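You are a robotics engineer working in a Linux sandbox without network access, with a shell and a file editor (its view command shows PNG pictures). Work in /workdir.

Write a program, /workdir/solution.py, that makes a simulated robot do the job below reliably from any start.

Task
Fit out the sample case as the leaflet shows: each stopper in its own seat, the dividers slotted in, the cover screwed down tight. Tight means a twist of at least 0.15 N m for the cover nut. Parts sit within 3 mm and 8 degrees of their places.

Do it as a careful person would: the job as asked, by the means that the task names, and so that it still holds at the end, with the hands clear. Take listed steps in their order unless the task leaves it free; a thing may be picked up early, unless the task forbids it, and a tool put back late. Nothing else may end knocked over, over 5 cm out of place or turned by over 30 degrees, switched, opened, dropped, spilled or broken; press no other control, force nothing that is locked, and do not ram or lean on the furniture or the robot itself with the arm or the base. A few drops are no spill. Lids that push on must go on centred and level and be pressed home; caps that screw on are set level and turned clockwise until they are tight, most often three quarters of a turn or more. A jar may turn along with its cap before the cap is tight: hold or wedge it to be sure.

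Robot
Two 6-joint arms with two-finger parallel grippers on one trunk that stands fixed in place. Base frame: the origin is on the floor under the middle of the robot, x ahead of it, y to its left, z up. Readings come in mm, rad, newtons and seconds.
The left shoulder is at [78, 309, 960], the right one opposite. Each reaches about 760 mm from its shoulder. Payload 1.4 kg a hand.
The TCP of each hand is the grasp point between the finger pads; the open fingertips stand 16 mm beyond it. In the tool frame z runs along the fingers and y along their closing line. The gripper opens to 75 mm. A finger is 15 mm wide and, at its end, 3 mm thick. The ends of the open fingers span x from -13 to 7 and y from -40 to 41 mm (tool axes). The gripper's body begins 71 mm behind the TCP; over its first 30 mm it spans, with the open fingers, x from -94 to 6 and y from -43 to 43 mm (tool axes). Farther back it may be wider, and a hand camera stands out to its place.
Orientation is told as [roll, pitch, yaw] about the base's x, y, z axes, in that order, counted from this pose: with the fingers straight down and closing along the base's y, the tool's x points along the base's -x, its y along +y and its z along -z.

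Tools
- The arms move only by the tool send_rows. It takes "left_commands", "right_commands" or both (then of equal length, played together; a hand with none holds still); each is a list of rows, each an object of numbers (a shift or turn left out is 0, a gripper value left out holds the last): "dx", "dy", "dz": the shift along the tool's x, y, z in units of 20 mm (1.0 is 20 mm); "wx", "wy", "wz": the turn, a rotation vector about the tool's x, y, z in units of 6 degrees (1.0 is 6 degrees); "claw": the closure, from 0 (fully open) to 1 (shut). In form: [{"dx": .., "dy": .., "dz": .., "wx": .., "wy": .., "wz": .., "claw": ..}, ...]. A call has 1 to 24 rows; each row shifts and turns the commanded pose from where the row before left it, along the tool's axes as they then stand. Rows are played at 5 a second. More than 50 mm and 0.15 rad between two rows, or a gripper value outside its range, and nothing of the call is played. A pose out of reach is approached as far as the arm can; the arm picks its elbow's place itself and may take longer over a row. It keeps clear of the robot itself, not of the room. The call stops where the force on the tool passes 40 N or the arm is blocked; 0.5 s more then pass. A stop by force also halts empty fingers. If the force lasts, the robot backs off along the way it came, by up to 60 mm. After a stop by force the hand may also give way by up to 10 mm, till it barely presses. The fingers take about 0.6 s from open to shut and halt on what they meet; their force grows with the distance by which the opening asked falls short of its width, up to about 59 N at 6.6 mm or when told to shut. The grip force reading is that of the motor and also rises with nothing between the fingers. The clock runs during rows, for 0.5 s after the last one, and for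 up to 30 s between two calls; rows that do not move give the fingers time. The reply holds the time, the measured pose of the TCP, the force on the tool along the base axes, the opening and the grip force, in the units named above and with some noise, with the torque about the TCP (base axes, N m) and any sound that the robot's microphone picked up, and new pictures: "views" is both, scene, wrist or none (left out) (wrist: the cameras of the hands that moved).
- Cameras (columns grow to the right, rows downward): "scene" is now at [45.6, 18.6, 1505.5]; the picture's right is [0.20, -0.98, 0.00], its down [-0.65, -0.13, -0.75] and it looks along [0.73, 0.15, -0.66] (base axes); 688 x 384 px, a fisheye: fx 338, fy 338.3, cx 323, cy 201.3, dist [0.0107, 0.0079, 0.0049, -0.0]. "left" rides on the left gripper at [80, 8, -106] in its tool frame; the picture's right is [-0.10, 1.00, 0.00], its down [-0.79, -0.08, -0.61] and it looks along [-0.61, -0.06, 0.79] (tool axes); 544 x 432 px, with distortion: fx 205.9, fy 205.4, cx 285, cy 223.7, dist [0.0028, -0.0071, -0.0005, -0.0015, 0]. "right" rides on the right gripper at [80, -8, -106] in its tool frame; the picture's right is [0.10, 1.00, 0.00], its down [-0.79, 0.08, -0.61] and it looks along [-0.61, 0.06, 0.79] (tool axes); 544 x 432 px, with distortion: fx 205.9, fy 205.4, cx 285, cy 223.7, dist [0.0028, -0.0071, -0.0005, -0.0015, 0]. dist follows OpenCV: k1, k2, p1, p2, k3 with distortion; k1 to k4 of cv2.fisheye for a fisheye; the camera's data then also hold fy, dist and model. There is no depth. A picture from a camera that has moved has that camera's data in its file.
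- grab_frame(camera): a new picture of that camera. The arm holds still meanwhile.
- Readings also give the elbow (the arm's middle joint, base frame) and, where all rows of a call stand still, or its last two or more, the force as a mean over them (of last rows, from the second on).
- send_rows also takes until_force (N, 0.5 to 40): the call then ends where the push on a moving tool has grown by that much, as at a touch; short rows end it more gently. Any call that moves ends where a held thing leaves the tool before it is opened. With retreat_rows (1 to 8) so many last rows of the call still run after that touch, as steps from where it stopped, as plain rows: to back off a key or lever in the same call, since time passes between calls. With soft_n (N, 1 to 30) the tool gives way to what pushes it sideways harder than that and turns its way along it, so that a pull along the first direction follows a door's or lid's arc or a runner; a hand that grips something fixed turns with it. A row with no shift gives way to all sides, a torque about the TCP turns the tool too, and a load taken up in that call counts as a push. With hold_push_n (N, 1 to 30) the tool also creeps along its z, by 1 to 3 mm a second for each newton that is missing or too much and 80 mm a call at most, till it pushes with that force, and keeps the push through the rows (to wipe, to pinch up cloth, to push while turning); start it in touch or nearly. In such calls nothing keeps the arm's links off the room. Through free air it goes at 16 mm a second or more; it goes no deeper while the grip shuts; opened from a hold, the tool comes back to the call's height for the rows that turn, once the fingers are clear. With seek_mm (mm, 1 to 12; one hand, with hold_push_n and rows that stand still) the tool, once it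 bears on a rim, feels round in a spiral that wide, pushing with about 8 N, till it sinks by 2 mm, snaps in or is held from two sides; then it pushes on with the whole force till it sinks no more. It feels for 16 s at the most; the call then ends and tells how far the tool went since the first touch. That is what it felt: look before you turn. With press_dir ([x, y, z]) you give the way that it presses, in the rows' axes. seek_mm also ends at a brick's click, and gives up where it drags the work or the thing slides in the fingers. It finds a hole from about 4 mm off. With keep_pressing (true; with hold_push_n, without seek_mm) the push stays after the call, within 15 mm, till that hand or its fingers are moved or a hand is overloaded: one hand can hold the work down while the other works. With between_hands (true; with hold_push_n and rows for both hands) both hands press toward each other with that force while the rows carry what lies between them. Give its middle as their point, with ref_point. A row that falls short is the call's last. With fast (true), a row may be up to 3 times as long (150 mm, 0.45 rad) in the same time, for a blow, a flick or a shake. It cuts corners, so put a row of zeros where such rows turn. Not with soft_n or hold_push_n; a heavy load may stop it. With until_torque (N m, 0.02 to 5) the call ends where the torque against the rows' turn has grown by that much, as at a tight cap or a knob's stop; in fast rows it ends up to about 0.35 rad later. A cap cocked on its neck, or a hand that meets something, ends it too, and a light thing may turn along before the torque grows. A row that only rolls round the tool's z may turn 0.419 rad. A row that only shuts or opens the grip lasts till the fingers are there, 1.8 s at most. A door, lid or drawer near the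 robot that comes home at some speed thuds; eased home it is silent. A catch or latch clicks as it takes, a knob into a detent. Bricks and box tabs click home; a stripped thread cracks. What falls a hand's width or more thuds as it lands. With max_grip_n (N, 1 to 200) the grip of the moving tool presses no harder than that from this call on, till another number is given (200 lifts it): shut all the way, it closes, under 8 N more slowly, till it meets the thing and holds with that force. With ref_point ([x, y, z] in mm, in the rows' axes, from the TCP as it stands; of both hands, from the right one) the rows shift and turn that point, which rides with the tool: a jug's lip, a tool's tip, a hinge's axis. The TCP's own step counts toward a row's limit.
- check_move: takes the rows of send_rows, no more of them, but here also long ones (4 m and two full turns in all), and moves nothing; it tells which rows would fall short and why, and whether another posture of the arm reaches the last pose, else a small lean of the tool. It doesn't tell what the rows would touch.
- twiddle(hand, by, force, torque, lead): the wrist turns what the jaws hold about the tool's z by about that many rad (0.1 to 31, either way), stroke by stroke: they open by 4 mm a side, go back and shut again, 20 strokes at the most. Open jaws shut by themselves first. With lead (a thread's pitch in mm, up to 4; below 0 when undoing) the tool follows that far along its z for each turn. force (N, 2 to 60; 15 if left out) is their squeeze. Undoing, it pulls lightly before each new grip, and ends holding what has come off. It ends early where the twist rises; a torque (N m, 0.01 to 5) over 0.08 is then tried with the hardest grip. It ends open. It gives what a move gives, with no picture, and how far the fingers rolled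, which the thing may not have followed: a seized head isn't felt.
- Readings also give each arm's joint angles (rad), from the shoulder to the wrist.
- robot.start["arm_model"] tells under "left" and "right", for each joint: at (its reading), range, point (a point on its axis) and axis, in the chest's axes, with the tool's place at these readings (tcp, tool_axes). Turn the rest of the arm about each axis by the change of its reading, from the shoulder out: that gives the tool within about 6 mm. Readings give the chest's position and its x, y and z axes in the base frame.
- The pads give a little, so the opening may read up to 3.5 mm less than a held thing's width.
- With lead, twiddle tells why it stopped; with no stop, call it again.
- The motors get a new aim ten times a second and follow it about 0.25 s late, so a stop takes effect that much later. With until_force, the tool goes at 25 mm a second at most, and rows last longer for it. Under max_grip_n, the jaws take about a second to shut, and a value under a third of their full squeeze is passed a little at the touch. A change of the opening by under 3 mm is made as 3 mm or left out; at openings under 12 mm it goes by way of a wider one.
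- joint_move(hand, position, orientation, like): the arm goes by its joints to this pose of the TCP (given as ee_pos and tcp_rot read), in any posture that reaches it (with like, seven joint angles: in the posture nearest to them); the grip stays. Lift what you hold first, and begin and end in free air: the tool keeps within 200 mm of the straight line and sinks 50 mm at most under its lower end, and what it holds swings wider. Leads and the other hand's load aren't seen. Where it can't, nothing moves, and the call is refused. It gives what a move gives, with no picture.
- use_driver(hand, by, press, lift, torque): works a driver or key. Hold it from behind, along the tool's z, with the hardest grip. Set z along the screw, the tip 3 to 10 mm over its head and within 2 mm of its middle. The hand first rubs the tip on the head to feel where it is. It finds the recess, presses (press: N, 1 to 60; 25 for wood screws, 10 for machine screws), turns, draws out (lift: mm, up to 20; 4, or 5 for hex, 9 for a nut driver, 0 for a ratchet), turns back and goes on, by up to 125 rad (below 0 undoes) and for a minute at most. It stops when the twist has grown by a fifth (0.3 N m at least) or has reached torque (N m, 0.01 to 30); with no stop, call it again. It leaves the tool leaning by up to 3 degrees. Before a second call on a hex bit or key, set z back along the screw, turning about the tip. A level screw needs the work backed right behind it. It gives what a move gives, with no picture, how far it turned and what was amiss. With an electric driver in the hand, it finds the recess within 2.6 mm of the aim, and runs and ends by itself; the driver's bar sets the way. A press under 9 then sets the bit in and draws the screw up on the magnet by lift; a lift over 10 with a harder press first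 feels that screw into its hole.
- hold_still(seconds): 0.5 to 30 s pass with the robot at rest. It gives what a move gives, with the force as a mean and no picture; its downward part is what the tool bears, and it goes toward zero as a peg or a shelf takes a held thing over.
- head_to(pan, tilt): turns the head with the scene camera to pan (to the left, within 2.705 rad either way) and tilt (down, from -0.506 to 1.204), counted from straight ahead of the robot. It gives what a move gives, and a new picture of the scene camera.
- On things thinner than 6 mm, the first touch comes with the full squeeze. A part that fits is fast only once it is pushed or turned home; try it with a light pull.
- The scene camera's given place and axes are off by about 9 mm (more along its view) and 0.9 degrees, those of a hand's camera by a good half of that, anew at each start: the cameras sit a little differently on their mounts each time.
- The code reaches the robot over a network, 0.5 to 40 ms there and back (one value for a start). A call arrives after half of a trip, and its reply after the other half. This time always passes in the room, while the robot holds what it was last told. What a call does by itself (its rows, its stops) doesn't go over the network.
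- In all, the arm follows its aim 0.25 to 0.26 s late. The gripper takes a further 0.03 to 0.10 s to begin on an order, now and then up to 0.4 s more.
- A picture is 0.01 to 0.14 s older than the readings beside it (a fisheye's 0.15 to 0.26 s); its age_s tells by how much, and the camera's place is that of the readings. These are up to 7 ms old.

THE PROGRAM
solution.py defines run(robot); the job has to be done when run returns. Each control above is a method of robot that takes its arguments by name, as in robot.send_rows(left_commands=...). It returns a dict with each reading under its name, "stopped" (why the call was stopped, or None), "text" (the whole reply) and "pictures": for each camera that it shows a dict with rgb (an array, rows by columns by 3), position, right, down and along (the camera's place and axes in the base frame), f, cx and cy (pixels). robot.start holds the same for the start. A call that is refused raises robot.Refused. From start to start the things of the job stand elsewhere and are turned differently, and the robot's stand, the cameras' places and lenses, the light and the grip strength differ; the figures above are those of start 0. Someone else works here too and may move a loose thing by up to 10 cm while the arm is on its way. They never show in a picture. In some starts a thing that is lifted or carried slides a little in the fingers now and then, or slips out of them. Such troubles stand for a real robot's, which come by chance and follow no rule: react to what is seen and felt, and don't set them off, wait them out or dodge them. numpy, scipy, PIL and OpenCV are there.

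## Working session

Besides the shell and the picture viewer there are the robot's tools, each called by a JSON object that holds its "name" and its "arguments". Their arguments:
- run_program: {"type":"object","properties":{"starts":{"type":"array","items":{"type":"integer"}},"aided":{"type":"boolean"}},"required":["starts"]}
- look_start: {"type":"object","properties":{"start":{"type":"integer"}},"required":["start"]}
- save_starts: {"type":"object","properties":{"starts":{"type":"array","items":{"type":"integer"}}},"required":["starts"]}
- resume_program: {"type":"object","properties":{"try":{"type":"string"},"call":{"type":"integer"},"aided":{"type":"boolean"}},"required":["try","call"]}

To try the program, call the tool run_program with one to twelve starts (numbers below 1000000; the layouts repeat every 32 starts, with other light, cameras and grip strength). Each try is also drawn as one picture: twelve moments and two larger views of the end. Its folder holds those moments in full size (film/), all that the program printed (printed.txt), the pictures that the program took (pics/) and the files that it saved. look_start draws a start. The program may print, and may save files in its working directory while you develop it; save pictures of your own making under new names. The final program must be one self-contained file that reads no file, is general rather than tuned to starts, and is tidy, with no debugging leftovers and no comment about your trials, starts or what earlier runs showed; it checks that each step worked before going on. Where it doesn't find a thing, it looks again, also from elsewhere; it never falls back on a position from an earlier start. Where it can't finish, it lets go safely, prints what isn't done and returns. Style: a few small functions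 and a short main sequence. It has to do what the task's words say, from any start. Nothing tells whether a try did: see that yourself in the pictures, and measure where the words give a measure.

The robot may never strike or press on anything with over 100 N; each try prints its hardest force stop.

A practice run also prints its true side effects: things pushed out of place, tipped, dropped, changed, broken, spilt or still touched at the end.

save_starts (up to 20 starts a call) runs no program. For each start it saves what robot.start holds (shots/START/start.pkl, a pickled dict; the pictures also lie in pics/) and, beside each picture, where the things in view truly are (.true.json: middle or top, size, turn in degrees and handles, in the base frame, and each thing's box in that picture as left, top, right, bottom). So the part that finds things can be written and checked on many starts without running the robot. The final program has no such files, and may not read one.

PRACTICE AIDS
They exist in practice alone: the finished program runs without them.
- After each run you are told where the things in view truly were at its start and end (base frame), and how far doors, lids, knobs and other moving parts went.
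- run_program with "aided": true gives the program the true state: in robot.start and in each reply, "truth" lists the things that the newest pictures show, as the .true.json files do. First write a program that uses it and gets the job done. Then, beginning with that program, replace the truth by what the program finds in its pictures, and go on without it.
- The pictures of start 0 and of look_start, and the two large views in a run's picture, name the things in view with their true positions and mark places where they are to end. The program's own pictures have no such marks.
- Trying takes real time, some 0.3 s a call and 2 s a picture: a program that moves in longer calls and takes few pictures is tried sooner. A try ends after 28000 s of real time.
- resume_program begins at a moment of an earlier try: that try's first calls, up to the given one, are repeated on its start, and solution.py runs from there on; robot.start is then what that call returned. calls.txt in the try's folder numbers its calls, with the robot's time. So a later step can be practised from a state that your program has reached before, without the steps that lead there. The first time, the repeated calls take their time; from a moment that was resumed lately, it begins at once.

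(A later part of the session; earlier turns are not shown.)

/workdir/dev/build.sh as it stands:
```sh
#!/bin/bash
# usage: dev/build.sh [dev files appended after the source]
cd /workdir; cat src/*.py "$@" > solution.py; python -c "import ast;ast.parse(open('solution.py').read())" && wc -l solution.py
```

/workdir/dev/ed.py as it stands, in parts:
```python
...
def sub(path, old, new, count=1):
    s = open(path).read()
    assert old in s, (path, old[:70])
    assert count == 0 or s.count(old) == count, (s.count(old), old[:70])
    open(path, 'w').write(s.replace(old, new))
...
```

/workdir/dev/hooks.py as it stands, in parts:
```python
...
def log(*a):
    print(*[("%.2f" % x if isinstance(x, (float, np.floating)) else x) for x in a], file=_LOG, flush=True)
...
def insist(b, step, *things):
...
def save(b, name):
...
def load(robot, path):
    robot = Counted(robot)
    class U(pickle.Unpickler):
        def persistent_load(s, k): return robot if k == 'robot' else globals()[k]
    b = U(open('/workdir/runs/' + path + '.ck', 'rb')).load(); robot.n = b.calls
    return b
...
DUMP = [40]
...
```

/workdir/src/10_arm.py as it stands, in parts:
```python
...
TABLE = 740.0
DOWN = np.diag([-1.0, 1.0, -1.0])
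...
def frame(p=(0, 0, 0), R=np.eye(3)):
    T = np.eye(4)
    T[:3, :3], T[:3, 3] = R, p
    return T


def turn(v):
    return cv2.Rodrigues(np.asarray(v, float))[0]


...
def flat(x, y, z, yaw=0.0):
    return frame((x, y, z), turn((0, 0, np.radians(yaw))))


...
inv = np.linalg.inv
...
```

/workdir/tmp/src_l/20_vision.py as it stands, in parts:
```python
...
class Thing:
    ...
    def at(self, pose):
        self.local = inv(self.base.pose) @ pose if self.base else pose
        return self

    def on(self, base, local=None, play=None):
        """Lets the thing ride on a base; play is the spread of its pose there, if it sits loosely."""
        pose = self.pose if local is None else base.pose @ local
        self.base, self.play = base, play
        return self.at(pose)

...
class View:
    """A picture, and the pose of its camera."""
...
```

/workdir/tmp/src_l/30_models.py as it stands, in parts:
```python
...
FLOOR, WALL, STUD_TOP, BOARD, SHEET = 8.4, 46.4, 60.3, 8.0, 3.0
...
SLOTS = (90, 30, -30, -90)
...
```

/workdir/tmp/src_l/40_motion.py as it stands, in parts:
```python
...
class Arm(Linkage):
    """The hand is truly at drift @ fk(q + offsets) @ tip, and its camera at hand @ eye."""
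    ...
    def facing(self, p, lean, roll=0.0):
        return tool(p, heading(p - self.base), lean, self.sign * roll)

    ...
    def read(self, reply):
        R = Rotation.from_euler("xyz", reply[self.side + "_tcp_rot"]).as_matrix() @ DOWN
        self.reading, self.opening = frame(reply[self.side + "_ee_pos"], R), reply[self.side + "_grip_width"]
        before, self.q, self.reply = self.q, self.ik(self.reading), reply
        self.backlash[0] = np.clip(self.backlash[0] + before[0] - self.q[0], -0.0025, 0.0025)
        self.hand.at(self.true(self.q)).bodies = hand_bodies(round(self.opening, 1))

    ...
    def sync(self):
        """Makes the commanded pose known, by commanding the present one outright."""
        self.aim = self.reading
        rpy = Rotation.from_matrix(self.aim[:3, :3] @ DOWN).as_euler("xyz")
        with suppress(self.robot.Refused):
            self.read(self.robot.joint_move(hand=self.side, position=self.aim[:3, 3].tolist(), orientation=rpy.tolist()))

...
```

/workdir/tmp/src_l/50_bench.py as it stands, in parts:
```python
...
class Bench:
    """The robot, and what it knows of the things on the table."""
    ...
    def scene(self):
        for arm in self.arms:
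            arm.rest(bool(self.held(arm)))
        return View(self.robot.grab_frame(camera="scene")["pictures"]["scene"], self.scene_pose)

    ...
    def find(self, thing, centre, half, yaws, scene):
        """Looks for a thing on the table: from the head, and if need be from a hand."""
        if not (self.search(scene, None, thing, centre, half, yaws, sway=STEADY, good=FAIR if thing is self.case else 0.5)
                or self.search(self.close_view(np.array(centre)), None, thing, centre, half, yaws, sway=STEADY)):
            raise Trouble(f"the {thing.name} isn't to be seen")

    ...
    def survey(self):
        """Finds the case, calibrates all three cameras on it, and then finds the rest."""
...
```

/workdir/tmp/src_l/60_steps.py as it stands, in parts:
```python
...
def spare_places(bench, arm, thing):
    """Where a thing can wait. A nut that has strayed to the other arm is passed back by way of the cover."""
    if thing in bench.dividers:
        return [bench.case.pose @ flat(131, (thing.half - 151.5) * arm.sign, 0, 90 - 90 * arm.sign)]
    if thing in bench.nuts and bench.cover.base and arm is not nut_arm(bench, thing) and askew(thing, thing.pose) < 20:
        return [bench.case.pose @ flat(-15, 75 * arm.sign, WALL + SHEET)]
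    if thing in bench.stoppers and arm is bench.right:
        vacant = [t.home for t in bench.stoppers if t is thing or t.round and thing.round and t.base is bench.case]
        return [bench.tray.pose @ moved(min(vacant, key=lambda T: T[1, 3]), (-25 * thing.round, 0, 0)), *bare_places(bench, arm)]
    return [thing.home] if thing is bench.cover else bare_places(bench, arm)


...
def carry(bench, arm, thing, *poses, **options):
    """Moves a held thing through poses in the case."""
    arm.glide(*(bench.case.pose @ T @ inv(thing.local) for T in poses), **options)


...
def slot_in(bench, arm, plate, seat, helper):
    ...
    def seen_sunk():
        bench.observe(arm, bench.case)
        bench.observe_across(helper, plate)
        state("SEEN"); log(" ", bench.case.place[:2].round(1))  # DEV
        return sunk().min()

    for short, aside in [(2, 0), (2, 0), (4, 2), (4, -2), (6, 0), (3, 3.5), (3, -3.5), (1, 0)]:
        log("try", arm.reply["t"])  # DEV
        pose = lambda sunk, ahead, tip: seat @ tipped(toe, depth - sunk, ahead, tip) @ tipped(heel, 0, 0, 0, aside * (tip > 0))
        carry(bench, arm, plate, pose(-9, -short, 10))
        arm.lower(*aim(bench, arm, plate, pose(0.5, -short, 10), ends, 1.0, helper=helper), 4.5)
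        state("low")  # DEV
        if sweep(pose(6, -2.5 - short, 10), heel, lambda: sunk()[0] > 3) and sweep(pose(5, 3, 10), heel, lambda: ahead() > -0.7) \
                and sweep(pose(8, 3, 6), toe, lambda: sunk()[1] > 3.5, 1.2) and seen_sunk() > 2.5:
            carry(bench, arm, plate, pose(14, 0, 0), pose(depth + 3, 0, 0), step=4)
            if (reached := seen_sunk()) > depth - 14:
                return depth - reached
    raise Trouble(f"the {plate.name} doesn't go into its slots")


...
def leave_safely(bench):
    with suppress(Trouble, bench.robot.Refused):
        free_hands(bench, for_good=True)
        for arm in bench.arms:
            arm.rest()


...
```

```bash
cd /workdir && cat src/10_arm.py | sed -n 1,123p; grep -n "class View" -A32 src/20_vision.py | head -70; cat dev/fake.py | head -60; cat dev/ed.py; ls runs/064_start168/pics | grep png | sort -n | head -30 | tr '\n' ' '; cat runs/064_start168/pics/000_left.json | tr -d '\n '
```

```text
"""Fits out the sample case: seats the stoppers, slots in the dividers, lays the cover on and screws its nuts tight.

Things are found by fitting their outlines to the pictures. Each step is checked by sight or by feel; after trouble
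the things are looked for anew and the step starts again. The main sequence is at the end: see plan() and run().
"""
from contextlib import suppress
from functools import cache, partial
from itertools import accumulate, product, takewhile

import cv2
import numpy as np
from scipy.ndimage import gaussian_filter1d
from scipy.optimize import least_squares
from scipy.spatial import ConvexHull
from scipy.spatial.transform import Rotation

TABLE = 740.0
DOWN = np.diag([-1.0, 1.0, -1.0])
UP = np.array([0.0, 0, 1])


class Trouble(Exception):
    """A step that could not be done."""


def frame(p=(0, 0, 0), R=np.eye(3)):
    T = np.eye(4)
    T[:3, :3], T[:3, 3] = R, p
    return T


def turn(v):
    return cv2.Rodrigues(np.asarray(v, float))[0]


def angle(R):
    return Rotation.from_matrix(R[:3, :3]).as_rotvec()


def flat(x, y, z, yaw=0.0):
    return frame((x, y, z), turn((0, 0, np.radians(yaw))))


def turns(yaws):
    return [flat(0, 0, 0, yaw) for yaw in yaws]


def heading(v):
    return np.degrees(np.arctan2(v[1], v[0]))


def put(T, points):
    return np.asarray(points, float) @ T[:3, :3].T + T[:3, 3]


def moved(T, shift):
    return frame(T[:3, 3] + shift, T[:3, :3])


def tool(p, azimuth, lean, roll=0.0):
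    """The hand at p, its fingers leaning from straight down toward the azimuth."""
    R = turn((0, 0, np.radians(azimuth))) @ turn((0, -np.radians(lean), 0)) @ DOWN
    return frame(p, R @ turn((0, 0, -np.radians(roll))))


def tips_at(p, azimuth, lean):
    """The hand with the lower edge of its fingertips level with p, and their middle over it."""
    return tool(p + 5.5 * abs(np.sin(np.radians(lean))) * UP, azimuth, lean) @ frame((0, 0, -16))


def between(A, B, s):
    return frame(A[:3, 3] + s * (B[:3, 3] - A[:3, 3]), A[:3, :3] @ turn(s * angle(A[:3, :3].T @ B[:3, :3])))


inv = np.linalg.inv
norm = np.linalg.norm


# ---------------------------------------------------------------- the arms' geometry

UPPER, FORE, CROOK, WRIST, TOOL = 264.0, np.hypot(60, 245), np.arctan2(60, 245), 74.0, np.array([44, 0, 166.2])
LOW, HIGH = np.array([-2.5, -1.5, 0.45, -1.5, 0.07, -2.02]), np.array([2.5, 2.0, 3.0, 1.5, 3.07, 2.02])


class Linkage:
    """The geometry of one arm. The left one is the right one's mirror image."""

    def __init__(self, side):
        self.side, self.sign = side, 1 if side == "right" else -1
        self.base = np.array([60, -300 * self.sign, 960.0])

    def links(self, q):
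        s = self.sign
        steps = [(self.base, (0, 0, s * q[0])), ((20, 0, 0), (0, q[1], 0)), ((0, 0, UPPER), (0, q[2], 0)),
                 ((-60, 0, 245), (0, q[3], 0)), ((0, 0, WRIST), (s * (q[4] - np.pi / 2), 0, 0)),
                 ((0, 0, 0), (0, 0, s * q[5])), (TOOL, (0, 0, 0))]
        return list(accumulate((frame(p, turn(v)) for p, v in steps), np.matmul))

    def fk(self, q):
        return self.links(q)[-1]

    def jacobian(self, q, point=None):
        *links, tcp = self.links(q)
        axes = [T[:3, k] * s for T, k, s in zip(links, (2, 1, 1, 1, 0, 2), (self.sign, 1, 1, 1, self.sign, self.sign))]
        arms = (tcp[:3, 3] if point is None else point) - np.array(links)[:, :3, 3]
        return np.vstack([np.cross(axes, arms).T, np.transpose(axes)])

    def ik(self, T):
        """Joint angles for a pose; too far a pose gives an elbow angle below its limit."""
        x, y, z = T[:3, 3] - T[:3, :3] @ TOOL - self.base
        swing = np.arctan2(y, x)
        R = turn((0, 0, -swing)) @ T[:3, :3]
        pitch, wag, roll = np.arctan2(R[0, 2], R[2, 2]) % (2 * np.pi), -np.arcsin(R[1, 2]), np.arctan2(R[1, 0], R[1, 1])
        r, z = np.hypot(x, y) - 20 - WRIST * np.sin(pitch), z - WRIST * np.cos(pitch)
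        bend = np.arccos(np.clip((r * r + z * z - UPPER ** 2 - FORE ** 2) / (2 * UPPER * FORE), -1, 1))
        lift = np.arctan2(r, z) - np.arctan2(FORE * np.sin(bend), UPPER + FORE * np.cos(bend))
        elbow = bend + CROOK
        return np.array([self.sign * swing, lift, elbow, pitch - lift - elbow, self.sign * wag + np.pi / 2, self.sign * roll])

    @staticmethod
    def slack(q):
        """How far the joints stay from their limits, in rad."""
        return min((q - LOW).min(), (HIGH - q).min())
95:class View:
96-    """A picture, and the pose of its camera."""
97-
98-    def __init__(self, picture, pose=None):
99-        self.data, self.rgb = picture, picture["rgb"].astype(np.float32)
100-        axes = np.transpose([picture[k] for k in ("right", "down", "along")])
101-        self.pose = frame(picture["position"], turn(angle(axes))) if pose is None else pose
102-        self.tones = cv2.GaussianBlur(tone(self.rgb), (0, 0), 0.7)
103-        if picture["model"] == "fisheye":       # the head's camera is the paler one
104-            self.tones *= np.float32([1.2, 1.65, 1.65])
105-
106-    eye = property(lambda self: self.pose[:3, 3])
107-    parts = property(lambda self: [self])
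108-
109-    def pixels(self, points):
110-        c, (k1, k2, k3, k4, *_) = put(inv(self.pose), points), self.data["dist"]
111-        x, y = np.moveaxis(c[..., :2] / np.maximum(c[..., 2:], 1.0), -1, 0)
112-        r2 = np.clip(x * x + y * y, 1e-12, 5)
113-        if self.data["model"] == "fisheye":
114-            t = np.arctan(np.sqrt(r2))
115-            k = t * (1 + k1 * t ** 2 + k2 * t ** 4 + k3 * t ** 6 + k4 * t ** 8) / np.sqrt(r2)
116-            x, y = x * k, y * k
117-        else:
118-            k = 1 + k1 * r2 + k2 * r2 ** 2
119-            x, y = x * k + 2 * k3 * x * y + k4 * (r2 + 2 * x * x), y * k + k3 * (r2 + 2 * y * y) + 2 * k4 * x * y
120-        return np.stack([self.data["f"] * x + self.data["cx"], self.data["fy"] * y + self.data["cy"]], -1)
121-
122-    def sample(self, image, uv):
123-        uv = uv.astype(np.float32)
124-        return cv2.remap(image, uv[..., 0], uv[..., 1], cv2.INTER_CUBIC, borderMode=cv2.BORDER_REPLICATE)
125-
126-    def cast(self, things, points):
127-        """For the ray to each point: the number of the first body met, and its distance."""
--
200:class Views(View):
201-    """Several pictures side by side, to be fitted as one. Its points are those of its latest outlines."""
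202-
203-    def __init__(self, views):
204-        self.views, self.pose, self.counts = views, views[0].pose, []
205-        self.rgb, self.tones = np.hstack([v.rgb for v in views]), np.hstack([v.tones for v in views])
206-
207-    eye = property(lambda self: np.repeat([v.eye for v in self.views], self.counts, 0))
208-    parts = property(lambda self: self.views)
209-
210-    def outlines(self, things, wanted, gap=3.0):
211-        found = [view.outlines(things, wanted, gap) for view in self.views]
212-        self.counts = [len(points) for points, *_ in found]
213-        return [np.concatenate(column) for column in zip(*found)]
214-
215-    def pixels(self, points):
216-        shares = zip(self.views, np.split(points, np.cumsum(self.counts)))
217-        return np.vstack([view.pixels(own) + (k * view.rgb.shape[1], 0) for k, (view, own) in enumerate(shares)])
218-
219-
220-def peaks(rows):
221-    """Near 1 where a row has a local maximum above 1."""
222-    highest = np.maximum(rows, np.maximum(np.roll(rows, 1, 1), np.roll(rows, -1, 1)))
223-    return np.tanh(rows ** 2) * (rows / (highest + 1e-6)) ** 3
224-
225-
226-def twist(v):
227-    return frame(v[:3], turn(v[3:]))
228-
229-
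230-def spread(mm, degrees):
231-    return np.r_[np.broadcast_to(mm, 3), np.radians(np.broadcast_to(degrees, 3))]
232-
# ideal robot, perfect sight: finds reach/planning failures over the layouts. usage: fake.py seed n n ..
__name__='x'; exec(open('/workdir/dev/lay.py').read())
import traceback
LOWEST=[9]; YMAX=[0]; PITCH=1e-9
def go(self,q):
    LOWEST[0]=min(LOWEST[0],self.slack(q)); YMAX[0]=max(YMAX[0],put(self.true(q),BULK)[:,1].max()); self.q=np.clip(q,LOW-.05,HIGH+.03); self.hand.at(self.true(self.q))
Arm.sync=lambda s:None; Arm.relax=lambda s:None; Arm.press=lambda s,*a:None; Arm.view=lambda s:type("V",(),dict(eye=(s.pose@s.eye)[:3,3]))
def follow(s,path,push=0,**o):
    for q in path: go(s,q+[0,0.007*(push>1),0,0,0,0])
    if o.get('until_torque'): raise Trouble('torque')
Arm.follow=follow
def poise(s,goal,marks,within,above=0,tilt=1): go(s,s.solve(s.lifted(goal,above))); return True
Arm.poise=poise
def lower(s,goal,marks,beyond=0): go(s,s.solve(moved(goal,-beyond*UP))); return s.height(goal,marks)
Arm.lower=lower
WIDTH=[4]
def jaws(s,o,force=200):
    s.opening=min(o,75) or WIDTH[0]; s.hand.bodies=hand_bodies(round(s.opening,1))
Arm.jaws=jaws
_take=take
def take(b,arm,t,hand,force,spare=14,width=None): WIDTH[0]=(width or t.width)-.5 if t not in b.dividers else 36.5 if abs(t.pose[2,0])>.8 else 3.5; _take(b,arm,t,hand,force,spare,width)
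_tighten=tighten
def tighten(b,a,n,f): n.local[2,3]=4; return _tighten(b,a,n,f)
inspect=lambda b,a,t:t.on(b.case,t.seat)
Bench.align=lambda *a,**k:.9; Bench.observe=lambda *a,**k:0; Bench.look_again=lambda *a:None
def scene(s):
    for a in s.arms: a.rest(bool(s.held(a)))
Bench.scene=scene
def bare_table(b,view,area):
    P=area.reshape(-1,3); ok=(P[:,0]>EDGE[0])&(abs(P[:,1])<590)
    for t in b.things[1:]:
        L=put(inv(t.pose),P); ok&=~np.all(np.abs(L[:,:2])<t.corners[:,:2].max(0)+6,1)
    return ok.reshape(area.shape[:2])
EDGE=[0]
def setup(n,seed):
    rng=np.random.default_rng(seed*100+n); L=LAY[n]; b=Bench(start(n))
    off=flat(*rng.normal(0,5,2),0); J=lambda T:off@T
    for a in b.arms: a.offsets=rng.normal((0,5,0,25,0,0),(18,7,14,30,22,30))/1000; a.reply={'t':0,a.side+'_moment':[0,0,.5]}; go(a,a.q)
    b.case.at(J(L['case'])); b.tray.at(J(L['tray'])); b.long_rack.at(J(L['long'])); b.short_rack.at(J(L['short']))
    b.cover.at(flat(rng.uniform(550,685),rng.uniform(282,330),TABLE,rng.uniform(-110,-70))); EDGE[0]=b.case.place[0]-210
    for nut,y in zip(b.nuts,(135,65,-35,-110)): nut.at(flat(EDGE[0]+rng.uniform(45,105),y+rng.uniform(-18,18),TABLE))
    b.things=[b.table,b.case,*b.studs,b.tray,*b.stoppers,b.short_rack,*b.short_dividers,b.long_rack,b.long_divider,b.cover,*b.nuts]
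    b.case.home,b.cover.home=b.case.pose,b.cover.pose
    return b
if sys.argv[0].endswith('fake.py'):
  for n in map(int,sys.argv[2:]):
    b=setup(n,int(sys.argv[1])); out=[]
    for name,step,*things in plan(b)[1:]:
        if 'checked' in name: continue
        LOWEST[0]=9; YMAX[0]=0
        try: step(b,*things)
        except Trouble as e: out.append(f'FAIL {name}: {e} @{[f.name for f in traceback.extract_tb(e.__traceback__)][1:]}'); break
        if LOWEST[0]<0.0: out.append('%s %.2f'%(name[:18],LOWEST[0]))
        if YMAX[0]>592: out.append('%s y%.0f'%(name[:18],YMAX[0]))
    print(n,'; '.join(out),flush=True)
A, V, M, N, B, S, H = ['/workdir/' + p for p in ('src/10_arm.py', 'src/20_vision.py', 'src/30_models.py', 'src/40_motion.py', 'src/50_bench.py', 'src/60_steps.py', 'dev/hooks.py')]
def sub(path, old, new, count=1):
    s = open(path).read()
    assert old in s, (path, old[:70])
    assert count == 0 or s.count(old) == count, (s.count(old), old[:70])
    open(path, 'w').write(s.replace(old, new))
def span(path, first, after, new):
    s = open(path).read(); a = s.index(first); b = s.index(after, a + 1) if after else len(s)
    open(path, 'w').write(s[:a] + new + s[b:])
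000_left.png 000_right.png 000_scene.png 003_scene.png 009_scene.png 014_left.png 017_left.png 021_left.png 026_left.png 030_left.png 033_left.png 037_left.png 041_left.png 049_right.png 052_right.png 056_right.png 061_right.png 065_right.png 068_right.png 072_right.png 076_right.png 080_scene.png 081_scene.png 085_left.png 088_left.png 091_left.png 094_left.png 105_scene.png 109_left.png 112_left.png {"position":[186.2,66.0,1070.8],"right":[0.1086,0.9941,0.006],"down":[0.7805,-0.089,0.6188],"along":[0.6156,-0.0625,-0.7856],"f":205.9,"cx":285.0,"cy":223.7,"fy":205.4,"dist":[0.0028,-0.0071,-0.0005,-0.0015,0],"model":"radial","age_s":0.027}
```

{"name": "save_starts", "arguments": {"starts": [168]}}

```text
shots/168: start.pkl, pics/000_scene.true.json, pics/000_right.true.json, pics/000_left.true.json
```

```bash
cd /workdir && export OMP_NUM_THREADS=1 && python - <<'EOF'
exec(open('dev/ed.py').read())
sub(S,'''            carry(bench, arm, plate, pose(14, 0, 0), pose(depth + 3, 0, 0), step=4)
            if (reached := seen_sunk()) > depth - 14:
                return depth - reached
''','''            for rock in (0, 2, -2, 4, -4):      # halfway down it may stop on the long divider, beside the notch
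                rocked = [pose(down, 0, 0) @ frame((rock, 0, 0), turn((0, rock / 60, 0))) for down in (14, 26)]
                log(" rock", rock)  # DEV
                carry(bench, arm, plate, *rocked, pose(depth + 3, 0, 0), step=4)
                if (reached := seen_sunk()) > depth - 14:
                    return depth - reached
                if reached < 12:
                    break
''')
sub(S,'''        return [bench.case.pose @ flat(131, (thing.half - 151.5) * arm.sign, 0, 90 - 90 * arm.sign)]''',
'''        beyond = 131 if bench.case.place[0] < 550 else -131
        return [bench.case.pose @ flat(beyond, (thing.half - 151.5) * arm.sign, 0, 90 - 90 * arm.sign)]''')
EOF
cat > dev/replay.py <<'EOF'
# builds a checkpoint from the pictures of a final-build run: replay.py RUN START
import sys,glob,json,os
_argv=sys.argv; os.chdir('/workdir/tmp')
__name__='x'; exec(''.join(open(f).read() for f in sorted(glob.glob('/workdir/src/*.py'))+['/workdir/dev/hooks.py']))
SAVE[0]=False
run_=glob.glob('/workdir/runs/'+_argv[1])[0]
num=lambda p:int(p.split('/')[-1].split('_')[0])
P=sorted(glob.glob(run_+'/pics/*.png'),key=num)[4:]
def pic(p):
    d=json.load(open(p[:-4]+'.json')); d['rgb']=cv2.imread(p)[:,:,::-1].copy(); return d
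class R:
    start=pickle.load(open('/workdir/shots/%s/start.pkl'%_argv[2],'rb')); Refused=KeyError; n=0; t=0
    def head_to(s,**k): pass
    def grab_frame(s,camera):
        p=P.pop(0); assert camera in p,(camera,p); return dict(pictures={camera:pic(p)})
b=Bench(R()); EYE={a.side:a.eye for a in b.arms}
def place(a,T,w=None):
    a.read({a.side+'_ee_pos':T[:3,3],a.side+'_tcp_rot':Rotation.from_matrix(T[:3,:3]@DOWN).as_euler('xyz'),a.side+'_grip_width':w or a.opening,'t':0})
def travel(a,*x,**k): a.drift=np.eye(4); place(a,View(pic(P[0])).pose@inv(EYE[a.side]))
Arm.travel=travel
Arm.jaws=lambda a,w,*x:place(a,a.reading,w)
def rest(a,*x): a.drift=np.eye(4); place(a,a.facing(np.array([300,-480*a.sign,950]),10))
Arm.rest=rest
b.survey()
print([a.offsets*1000 for a in b.arms],b.case.place,b.case.yaw)
b.working_place=flat(435,0,TABLE); b.short_rack.home=b.short_rack.pose; b.long_rack.home=b.long_rack.pose
save(b,run_+'/survey')
grabs=[int(l.split()[0]) for l in open(run_+'/calls.txt') if 'grab_frame' in l]
A=sorted(glob.glob(run_+'/pics/*.png'),key=num)[4:]
print({num(p):c for p,c in zip(A,grabs) if str(num(p)) in _argv[3:]})
EOF
python dev/replay.py 064_start168 168 977 987 1001; sed -n 912,930p runs/064_start168/calls.txt | tr '\n' ';'
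```

```text
912 1203.2 s send_rows;913 1204.3 s send_rows;914 1204.3 s grab_frame;915 1206.0 s send_rows;916 1207.4 s send_rows;917 1209.1 s send_rows;918 1209.1 s grab_frame;919 1209.4 s grab_frame;920 1212.8 s send_rows;921 1212.8 s grab_frame;922 1213.1 s grab_frame;923 1214.1 s send_rows;924 1215.0 s send_rows;925 1216.8 s send_rows;926 1217.6 s joint_move;927 1222.3 s send_rows;928 1223.1 s send_rows;929 1223.8 s joint_move;930 1227.8 s send_rows;Traceback (most recent call last):
  File "/workdir/dev/replay.py", line 16, in <module>
    b=Bench(R()); EYE={a.side:a.eye for a in b.arms}
  File "<string>", line 863, in __init__
  File "<string>", line 666, in __init__
  File "<string>", line 711, in sync
AttributeError: 'R' object has no attribute 'joint_move'
```

```bash
cd /workdir && export OMP_NUM_THREADS=1 && sed -i 's/^b=Bench(R())/Arm.sync=lambda a:None\nb=Bench(R())/' dev/replay.py && python dev/replay.py 064_start168 168 977 987 1001; grep -n "def on\b" -A12 src/20_vision.py; grep -n "load(" dev/x*.py dev/r*.py | head -5
```

```text
[array([ 26.25,   1.06,   8.38,  13.98,  10.45, -23.54]), array([-39.73,   2.43,  17.02,  72.3 , -30.43,  -4.93])] [557.52 -15.05 740.  ] -6.125719941974666
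{977: 922, 987: 931, 1001: 945}
69:    def on(self, base, local=None, play=None):
70-        """Lets the thing ride on a base; play is the spread of its pose there, if it sits loosely."""
71-        pose = self.pose if local is None else base.pose @ local
72-        self.base, self.play = base, play
73-        return self.at(pose)
74-
75-    def rides(self, other):
76-        return self is other or bool(self.base) and self.base.rides(other)
77-
78-    def doubt(self, mm):
79-        """The spread of a shift by that much over its base, and of a turn that moves its outline as far.
80-        A thing that has gone astray may also lie askew on something."""
81-        yaw = 0 if self.round else min(np.degrees(mm / norm(self.corners[:, :2], axis=1).max()), 4)
dev/x10.py:2:    b=renew(load(robot,'018_start0/drawn')); arm=b.left; plate=b.long_divider
dev/x6.py:2:    b=renew(load(robot,'019_start0/covered')); b.cover.local=b.cover.seat
dev/x7.py:2:    b=renew(load(robot,'018_start0/drawn'))
dev/x8.py:7:    b=renew(load(robot,'018_start0/drawn'))
dev/x9.py:2:    b=renew(load(robot,'018_start0/drawn')); a=b.right
```

```bash
cd /workdir && cat > dev/x_notch.py <<'EOF'
_slot_in = slot_in
def slot_in(b, arm, plate, seat, helper):
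    for k in range(3 if plate is b.short_dividers[1] else 1):
        log("ROUND", k); proud = _slot_in(b, arm, plate, seat, helper)
    return proud
def main(robot):
    b = load(robot, '064_start168/survey'); CAP[0] = 1500; DUMP[0] = 0
    r = b.robot.hold_still(seconds=0.5)
    for a in b.arms: a.read(r); a.sync()
    b.case.at(flat(445, 5, TABLE, 0))
    for t in b.stoppers: t.on(b.case, t.seat)
    b.long_divider.on(b.case, flat(0, 0, FLOOR))
    for k in (3, 2): b.short_dividers[k].on(b.case, flat(0, SLOTS[::-1][k], FLOOR, -90))
    for n, p in zip(b.nuts, [(480, 380), (470, 310), (520, -520), (450, -560)]): n.at(flat(*p, TABLE))
    s = b.scene()
    b.find(b.case, b.case.place, 100, range(-12, 13, 3), s)
    b.find(b.short_rack, b.short_rack.place, 100, b.short_rack.yaw + np.arange(-80, 81, 5), s)
    log("state", b.case.place, b.case.yaw, b.short_rack.place, b.short_rack.yaw)
    for k in (1, 0):
        if not insist(b, put_divider, b.short_dividers[k]): break
    leave_safely(b)
    log("END", b.robot.t, "real", int(time.time() - _T0))
EOF
dev/build.sh dev/hooks.py dev/x_notch.py
```

```text
2282 solution.py
```

{"name": "resume_program", "arguments": {"try": "064_start168", "call": 925}}

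```text
start 168: the program ran to its end; ended at 1358 s after 110 calls; force stops 0; side effects: show cross is still touched; picture: runs/066_start168/film.png
truly, at the start (base frame, mm): sample case middle [569.0, -4.0, 770.0], turned -95.0 degrees; long wine cork middle [455.0, -382.0, 760.0], turned -91.0 degrees; natural wine cork middle [459.0, -229.0, 760.0], turned -91.0 degrees; fat sparkling cork middle [454.0, -433.0, 763.0], turned -91.0 degrees; dark granule cork middle [458.0, -280.0, 759.0], turned -91.0 degrees; short wine cork middle [456.0, -331.0, 759.0], turned -91.0 degrees; plastic-top stopper middle [528.0, -333.0, 764.0], turned -91.0 degrees; wood-top stopper middle [526.0, -435.0, 765.0], turned -91.0 degrees; jar bung middle [531.0, -231.0, 760.0], turned -91.0 degrees; metal-top stopper middle [530.0, -282.0, 764.0], turned -91.0 degrees; tapered flask cork middle [527.0, -384.0, 764.0], turned -91.0 degrees; long divider middle [743.0, 31.0, 766.0], turned -99.0 degrees; short divider middle [658.0, -331.0, 766.0], turned -77.0 degrees; short divider middle [693.0, -323.0, 766.0], turned -77.0 degrees; short divider middle [728.0, -314.0, 766.0], turned -77.0 degrees; short divider middle [763.0, -306.0, 766.0], turned -77.0 degrees
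truly, at the end (base frame, mm): sample case middle [446.0, 6.0, 770.0], turned -87.0 degrees; long wine cork middle [406.0, 126.0, 761.0], turned -87.0 degrees; natural wine cork middle [408.0, 64.0, 760.0], turned -87.0 degrees; fat sparkling cork middle [411.0, 3.0, 763.0], turned -87.0 degrees; dark granule cork middle [415.0, -56.0, 760.0], turned -87.0 degrees; short wine cork middle [416.0, -115.0, 759.0], turned -87.0 degrees; plastic-top stopper middle [476.0, 128.0, 764.0], turned -57.0 degrees; wood-top stopper middle [479.0, 68.0, 766.0], turned -67.0 degrees; jar bung middle [481.0, 8.0, 760.0], turned -88.0 degrees; metal-top stopper middle [484.0, -52.0, 764.0], turned -87.0 degrees; tapered flask cork middle [486.0, -113.0, 764.0], turned -87.0 degrees; long divider middle [446.0, 6.0, 766.0], turned -87.0 degrees; short divider middle [668.0, -357.0, 766.0], turned -37.0 degrees; short divider middle [448.0, -24.0, 796.0], turned 2.0 degrees; short divider middle [445.0, 36.0, 766.0], turned 3.0 degrees; short divider middle [442.0, 96.0, 766.0], turned 3.0 degrees
CRASH
```

```bash
cd /workdir; grep -v -E "nudge|poise|fit|spot" runs/066_start168/log.txt | sed 's/  */ /g' | tr '\n' '|' | cut -c1-5000
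```

```text
 m 0.84 w 0.83| m 0.76 w 0.75|state [432.29 -3.4 740. ] 0.91 [ 690.57 -333.79 740. ] 50.74|STEP put_divider short divider 1229.80 call 8 real 1193|short divider right [ 0. 0.53 -0.85] 0.34 1229.80| m 0.15 w 0.04| m 0.71 w 0.63| m 0.72 w 0.15| m 0.78 w 0.28| m 0.70 w 0.56| m 0.70 w 0.55| m 0.70 w 0.28| m 0.70 w 0.20| m 0.73 w 0.61| m 0.72 w 0.61| m 0.72 w 0.30| m 0.72 w 0.19| m 0.74 w 0.70| m 0.74 w 0.70| m 0.74 w 0.21| m 0.75 w 0.21| m 0.74 w 0.70| m 0.74 w 0.70| m 0.74 w 0.27| m 0.74 w 0.23| shut [-2.85 0.65 -1.28]| gripped 3.20 [-3.01 0.67 -1.53]| m 0.86 w 0.83|ROUND 0|try 1256.70| m 0.49 w 0.24| m 0.52 w 0.34| m 0.63 w 0.69| m 0.90 w 0.89| m 0.93 w 0.93| m 0.35 w 0.10| m 0.90 w 0.91| m 0.80 w 0.56| m 0.77 w 0.60| m 0.77 w 0.61| m 0.84 w 0.82| m 0.64 w 0.23| m 0.73 w 0.67| m 0.74 w 0.59| m 0.82 w 0.83| m 0.77 w 0.60| m 0.77 w 0.61| m 0.75 w 0.69| m 0.85 w 0.86| low [ 1. -3.6 -3.7] [ 0.7 -3.3 5.3]| A| A| s [ 1.2 -2. -6.5] [ 1.7 -1.5 4.7]| s [-0.1 -1.6 -6.4] [ 2.7 -1.2 5. ]| s [ 2.1 -1.7 -5.9] [-0.2 -1.2 5.8]| s [-0.7 -1.7 -8.2] [ 4.9 -1.1 3.6]| s [ 3.8 -0.8 -4.9] [-0.9 -0.1 7.7]| B| s [ 1.4 -2.6 -12. ] [ 1.7 -2.4 -3.4]| s [ -0.7 -1.9 -11.3] [ 1.7 -1.7 -3.7]| m 0.86 w 0.84| m 0.90 w 0.89| m 0.89 w 0.75| SEEN [ -1.6 -1.5 -12.3] [ 0.6 -1.1 -2.3]| [431.2 -3.5]|try 1292.30| m 0.72 w 0.66| m 0.68 w 0.60| m 0.68 w 0.60| m 0.84 w 0.85| m 0.92 w 0.92| m 0.88 w 0.89| m 0.74 w 0.60| m 0.78 w 0.68| m 0.76 w 0.48| m 0.83 w 0.83| low [ 1.1 -3.4 -5.7] [ 0.6 -3. 5.4]| A| A| s [-0. -1.5 -6.7] [ 0.3 -1.1 4.4]| s [-0.5 -1.4 -6.6] [ 2.2 -0.9 4.6]| s [ 1.8 -1.4 -6.6] [-0.3 -0.9 5.3]| s [-1.2 -1.8 -9.3] [ 4.5 -1.2 1.8]| s [ 3. -0.8 -5.7] [-1.4 -0.2 6.4]| B| s [ 0.9 -2.1 -11.7] [ 1.3 -1.8 -3.1]| s [ -0.9 -1.5 -12.3] [ 1.5 -1.3 -4.9]| m 0.84 w 0.84| m 0.87 w 0.84| m 0.89 w 0.78| SEEN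 [ -1.7 -1.2 -13.3] [ 0.4 -1. -4.8]| [431.9 -3.8]| rock 0| m 0.86 w 0.80| m 0.90 w 0.89| m 0.78 w 0.75| SEEN [ -0.4 -0.5 -25.7] [ -0.2 -0.5 -24.6]| [431.8 -4.7]|ROUND 1|try 1317.40| m 0.79 w 0.72| m 0.83 w 0.83| m 0.92 w 0.89| m 0.92 w 0.94| m 0.75 w 0.41| m 0.79 w 0.69| m 0.77 w 0.62| m 0.82 w 0.82| m 0.74 w 0.61| m 0.75 w 0.62| m 0.74 w 0.77| m 0.84 w 0.84| low [ 0.2 -3.2 -2.3] [ 0.4 -3.1 2.8]| A| s [-1.2 -5.3 -1.9] [-0.5 -5. 6.9]| s [-5.7 -4.8 -2.6] [-1.4 -4.5 6.7]| s [ 4.4 -5.2 -3.9] [ 0.7 -4.8 6.1]| A| s [ 0.6 -0.2 -5.1] [0.1 0.2 5.4]| B| s [ 2.7 -1.4 -11.1] [ 2.2 -1.1 -2.2]| s [ 1.8 -1.6 -12.2] [ 5.2 -1.4 -4.8]| m 0.86 w 0.85| m 0.92 w 0.90| m 0.74 w 0.48| m 0.90 w 0.78| SEEN [ -0.6 -1.7 -13.9] [ 3.2 -1. -0.4]| [433.2 -3.8]|try 1341.00| m 0.83 w 0.75| m 0.82 w 0.82| m 0.92 w 0.92| m 0.85 w 0.85| m 0.73 w 0.48| m 0.77 w 0.74| m 0.83 w 0.83| low [ 1. -3. -5.6] [ 0.9 -2.5 6.3]| A| A| s [ 0.6 -1.1 -6.2] [ 0.4 -0.7 4.8]| s [-0.5 -0.6 -6.4] [ 2.5 -0.1 4.9]| B| s [ 2.4 -1.8 -11.2] [ 4.2 -1.4 -1.6]| s [ 0.9 -0.9 -9.5] [ 4.6 -0.6 -1.2]| s [ 1.5 -2.2 -14.5] [-0.5 -1.9 -5.1]|CRASH ^^^^^^^^^^^^^^| File "solution.py", line 1913, in slot_in| and sweep(pose(8, 3, 6), toe, lambda: sunk()[1] > 3.5, 1.2) and seen_sunk() > 2.5:| ~~~~~~~~~^^| File "solution.py", line 1901, in seen_sunk| bench.observe(arm, bench.case)| ~~~~~~~~~~~~~^^^^^^^^^^^^^^^^^| File "solution.py", line 1066, in observe| view, before, whole = view or arm.view(), thing.pose, thing.base or thing| ~~~~~~~~^^| File "solution.py", line 704, in view| return View(self.robot.grab_frame(camera=self.side)["pictures"][self.side], self.pose @ self.eye)| ~~~~~~~~~~~~~~~~~~~~~^^^^^^^^^^^^^^^^^^| File "solution.py", line 2185, in f| if time.time() - _T0 > CAP[0]: raise RuntimeError('time cap')| ^^^^^^^^^^^^^^^^^^^^^^^^^^^^^^|RuntimeError: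 time cap||
```

```bash
cd /workdir && sed -i 's/CAP\[0\] = 1500; DUMP/CAP[0] = time.time() - _T0 + 900; DUMP/; s/range(3 if plate/range(4 if plate/' dev/x_notch.py && dev/build.sh dev/hooks.py dev/x_notch.py; cat > dev/lg7.sh <<'EOF'
#!/bin/bash
grep -E "SEEN|^try|STEP|ROUND|rock|pressed|TROUBLE|CRASH|END|Error" /workdir/runs/$1/log.txt | sed 's/  */ /g' | tr '\n' '|' | cut -c1-${2:-4000}; echo
EOF
chmod +x dev/lg7.sh
```

```text
2282 solution.py
```

{"name": "resume_program", "arguments": {"try": "064_start168", "call": 925}}

```text
start 168: the program ran to its end; ended at 1540 s after 244 calls; force stops 0; side effects: show cross is still touched; picture: runs/067_start168/film.png
truly, at the start (base frame, mm): sample case middle [569.0, -4.0, 770.0], turned -95.0 degrees; long wine cork middle [455.0, -382.0, 760.0], turned -91.0 degrees; natural wine cork middle [459.0, -229.0, 760.0], turned -91.0 degrees; fat sparkling cork middle [454.0, -433.0, 763.0], turned -91.0 degrees; dark granule cork middle [458.0, -280.0, 759.0], turned -91.0 degrees; short wine cork middle [456.0, -331.0, 759.0], turned -91.0 degrees; plastic-top stopper middle [528.0, -333.0, 764.0], turned -91.0 degrees; wood-top stopper middle [526.0, -435.0, 765.0], turned -91.0 degrees; jar bung middle [531.0, -231.0, 760.0], turned -91.0 degrees; metal-top stopper middle [530.0, -282.0, 764.0], turned -91.0 degrees; tapered flask cork middle [527.0, -384.0, 764.0], turned -91.0 degrees; long divider middle [743.0, 31.0, 766.0], turned -99.0 degrees; short divider middle [658.0, -331.0, 766.0], turned -77.0 degrees; short divider middle [693.0, -323.0, 766.0], turned -77.0 degrees; short divider middle [728.0, -314.0, 766.0], turned -77.0 degrees; short divider middle [763.0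, -306.0, 766.0], turned -77.0 degrees
truly, at the end (base frame, mm): sample case middle [531.0, 52.0, 770.0], turned -83.0 degrees; long wine cork middle [482.0, 169.0, 761.0], turned -83.0 degrees; natural wine cork middle [489.0, 107.0, 760.0], turned -83.0 degrees; fat sparkling cork middle [496.0, 47.0, 763.0], turned -83.0 degrees; dark granule cork middle [504.0, -11.0, 760.0], turned -83.0 degrees; short wine cork middle [510.0, -71.0, 759.0], turned -83.0 degrees; plastic-top stopper middle [552.0, 176.0, 764.0], turned -53.0 degrees; wood-top stopper middle [560.0, 116.0, 766.0], turned -63.0 degrees; jar bung middle [566.0, 57.0, 760.0], turned -83.0 degrees; metal-top stopper middle [574.0, -3.0, 764.0], turned -83.0 degrees; tapered flask cork middle [581.0, -63.0, 764.0], turned -83.0 degrees; long divider middle [531.0, 52.0, 766.0], turned -83.0 degrees; short divider middle [668.0, -357.0, 766.0], turned -38.0 degrees; short divider middle [544.0, 21.0, 818.0], turned 7.0 degrees; short divider middle [528.0, 82.0, 766.0], turned 7.0 degrees; short divider middle [521.0, 142.0, 766.0], turned 7.0 degrees
CRASH
```

```bash
cd /workdir; grep -v -E "nudge|poise|fit|spot| m 0" runs/067_start168/log.txt | sed 's/  */ /g; s/\[ /[/g' | tr '\n' '|' | sed 's/CRASH.*//' | cut -c1-9000
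```

```text
state [432.22 -3.36 740. ] 0.83 [690.51 -333.69 740. ] 50.68|STEP put_divider short divider 1229.80 call 8 real 11|short divider right [0. 0.53 -0.85] 0.34 1229.80| shut [3.8 0.96 0.18]| gripped 3.00 [3.86 0.63 0.5 ]|ROUND 0|try 1258.30| low [0.7 -3.7 -5.7] [0.4 -3.4 3.7]| A| A| s [-0.5 -0.7 -3.9] [-0.3 -0.3 6.4]| B| s [1.8 -2.1 -16.2] [1.7 -1.7 -6.6]| SEEN [0.3 -0.9 -14.9] [0.3 -0.6 -4.5]| [431. -4.8]| rock 0| SEEN [-1. -0.7 -25.9] [-0.6 -0.7 -23.2]| [430.5 -4.8]| rock 2| SEEN [-0.7 -0.3 -22.7] [-0.4 -0.3 -23.2]| [436.7 0.5]| rock -2| SEEN [-0.1 0.6 -22.6] [-0.7 0.6 -23.8]| [439.9 1.7]| rock 4| SEEN [-0.3 0.3 -22.8] [-0.7 0.3 -22.7]| [443.7 6.3]| rock -4| SEEN [0.5 1.2 -17.9] [-1.2 1.3 -22.8]| [452.1 9.6]|try 1310.20| low [0.3 -4. -8.6] [1.1 -3.3 5.3]| A| A| s [-0.2 -1.5 -6. ] [0.3 -0.9 6.5]| s [-1.3 -1.8 -7.4] [2.1 -1.3 4. ]| s [1.6 -0.8 -7.1] [-0.6 -0.2 5.7]| B| s [-0.6 -2.6 -12.5] [0.1 -2.3 -3.2]| s [-2.3 -1.6 -12.3] [0.7 -1.4 -4.7]| SEEN [-1.8 -0.9 -10.3] [0.2 -0.7 -4.4]| [453.7 11.4]| rock 0| SEEN [-0.5 -0. -22.5] [-1.2 0. -21.8]| [461.7 13.1]| rock 2| SEEN [-2.5 -0.7 -20.5] [-3.7 -0.7 -20.2]| [473.6 18.6]| rock -2| SEEN [-1.5 2.5 -20.2] [-3.2 2.5 -19.5]| [480.4 23.8]| rock 4| SEEN [-0.7 4.1 -18.4] [-3.1 4.2 -19. ]| [489.3 28.9]| rock -4| SEEN [0.1 4.6 -15.6] [-3.6 4.6 -18. ]| [495.5 31.2]|try 1349.00| low [-2.7 -2.2 -2.5] [-1. -1.7 8.8]| A| s [-3.2 -4.7 -2.5] [-1.5 -4.4 7.4]| s [-8.2 -6.9 -4.8] [-1.7 -6.4 5.5]| A| s [-9.3 -0.7 -6.5] [-4.8 -0.1 5.1]| B| s [-7. 3.5 -5.7] [-4.2 3.7 0.9]| s [-10.9 3.4 -3.7] [-4.6 3.6 0.9]| s [-8. 3.9 -5.1] [-7.7 4. 0.9]| s [-14.1 3. -3.1] [-4. 3.4 1.4]| s [-7.8 4. -5.3] [-10.4 4.2 0.8]| s [-13.3 3.2 -3.2] [-10. 3.3 1.3]|try 1391.50| low [2.1 -5.7 -7.9] [0.7 -5.3 3.1]| A| A| s [0.3 6.1 0.2] [-2.4 6.4 8.3]| B| s [3.1 3.6 -10.9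] [0.9 3.8 -4. ]| SEEN [-0.8 -0.9 -8. ] [-3.4 -0.8 -3.4]| [501.2 31.8]| rock 0| SEEN [-10.4 -6.3 -11.6] [-9.9 -6.3 -14.8]| [518.1 28.9]|try 1417.30| low [1.7 -7. -5.2] [1.4 -6.6 4.9]| A| A| s [-0.2 4.1 -4.4] [-0.3 4.4 4.7]| B| s [-0.4 5.8 -5.4] [-0.4 5.9 0.1]| s [-3.2 5.7 -2.8] [-0.2 5.8 0.5]| s [-0.3 6. -4.8] [-4.2 6.2 0.9]| s [-6.7 6.4 -2.9] [0.4 6.6 0.6]| s [-0.6 6.2 -5.1] [-6.9 6.5 0.3]| s [-4.3 6.3 -2.1] [-5.2 6.3 0.5]|try 1459.00| low [-3.9 -2.4 -3.3] [-0.1 -2.1 5.8]| A| A| s [-8.7 3.1 -3.1] [-4. 3.5 5.7]| B| s [-7.6 5.9 -4.3] [-3.7 6. 0.8]| s [-10.4 6.3 -1.9] [-2. 6.6 0.8]| s [-5.6 6.3 -3.9] [-5.1 6.4 1.7]| s [-10.6 5.8 -1.9] [-0.2 6.2 0.6]| s [-6.4 6.3 -3.7] [-8.5 6.4 1.5]| s [-9.1 5.7 -1.4] [-5.9 5.8 0.9]|try 1494.00| low [4.9 -4.3 -9.2] [1. -3.7 3.5]| A| A| s [2.9 -2.3 -7. ] [0.1 -1.8 4.2]| s [1.5 -0.4 -6.7] [1.2 0.1 4.5]| B| s [4.4 3.6 -5.6] [1.3 3.8 1.1]| s [0.3 4.3 -1.3] [0.3 4.3 2. ]| s [0.4 6.4 -3.8] [-6.5 6.6 0.9]| s [-1.1 6. -2. ] [1.7 6.1 0.8]| s [0.9 6.7 -3.7] [-8.9 7.1 1. ]| s [-1.4 6. -1.8] [-5.6 6.1 1. ]|try 1531.00|
```

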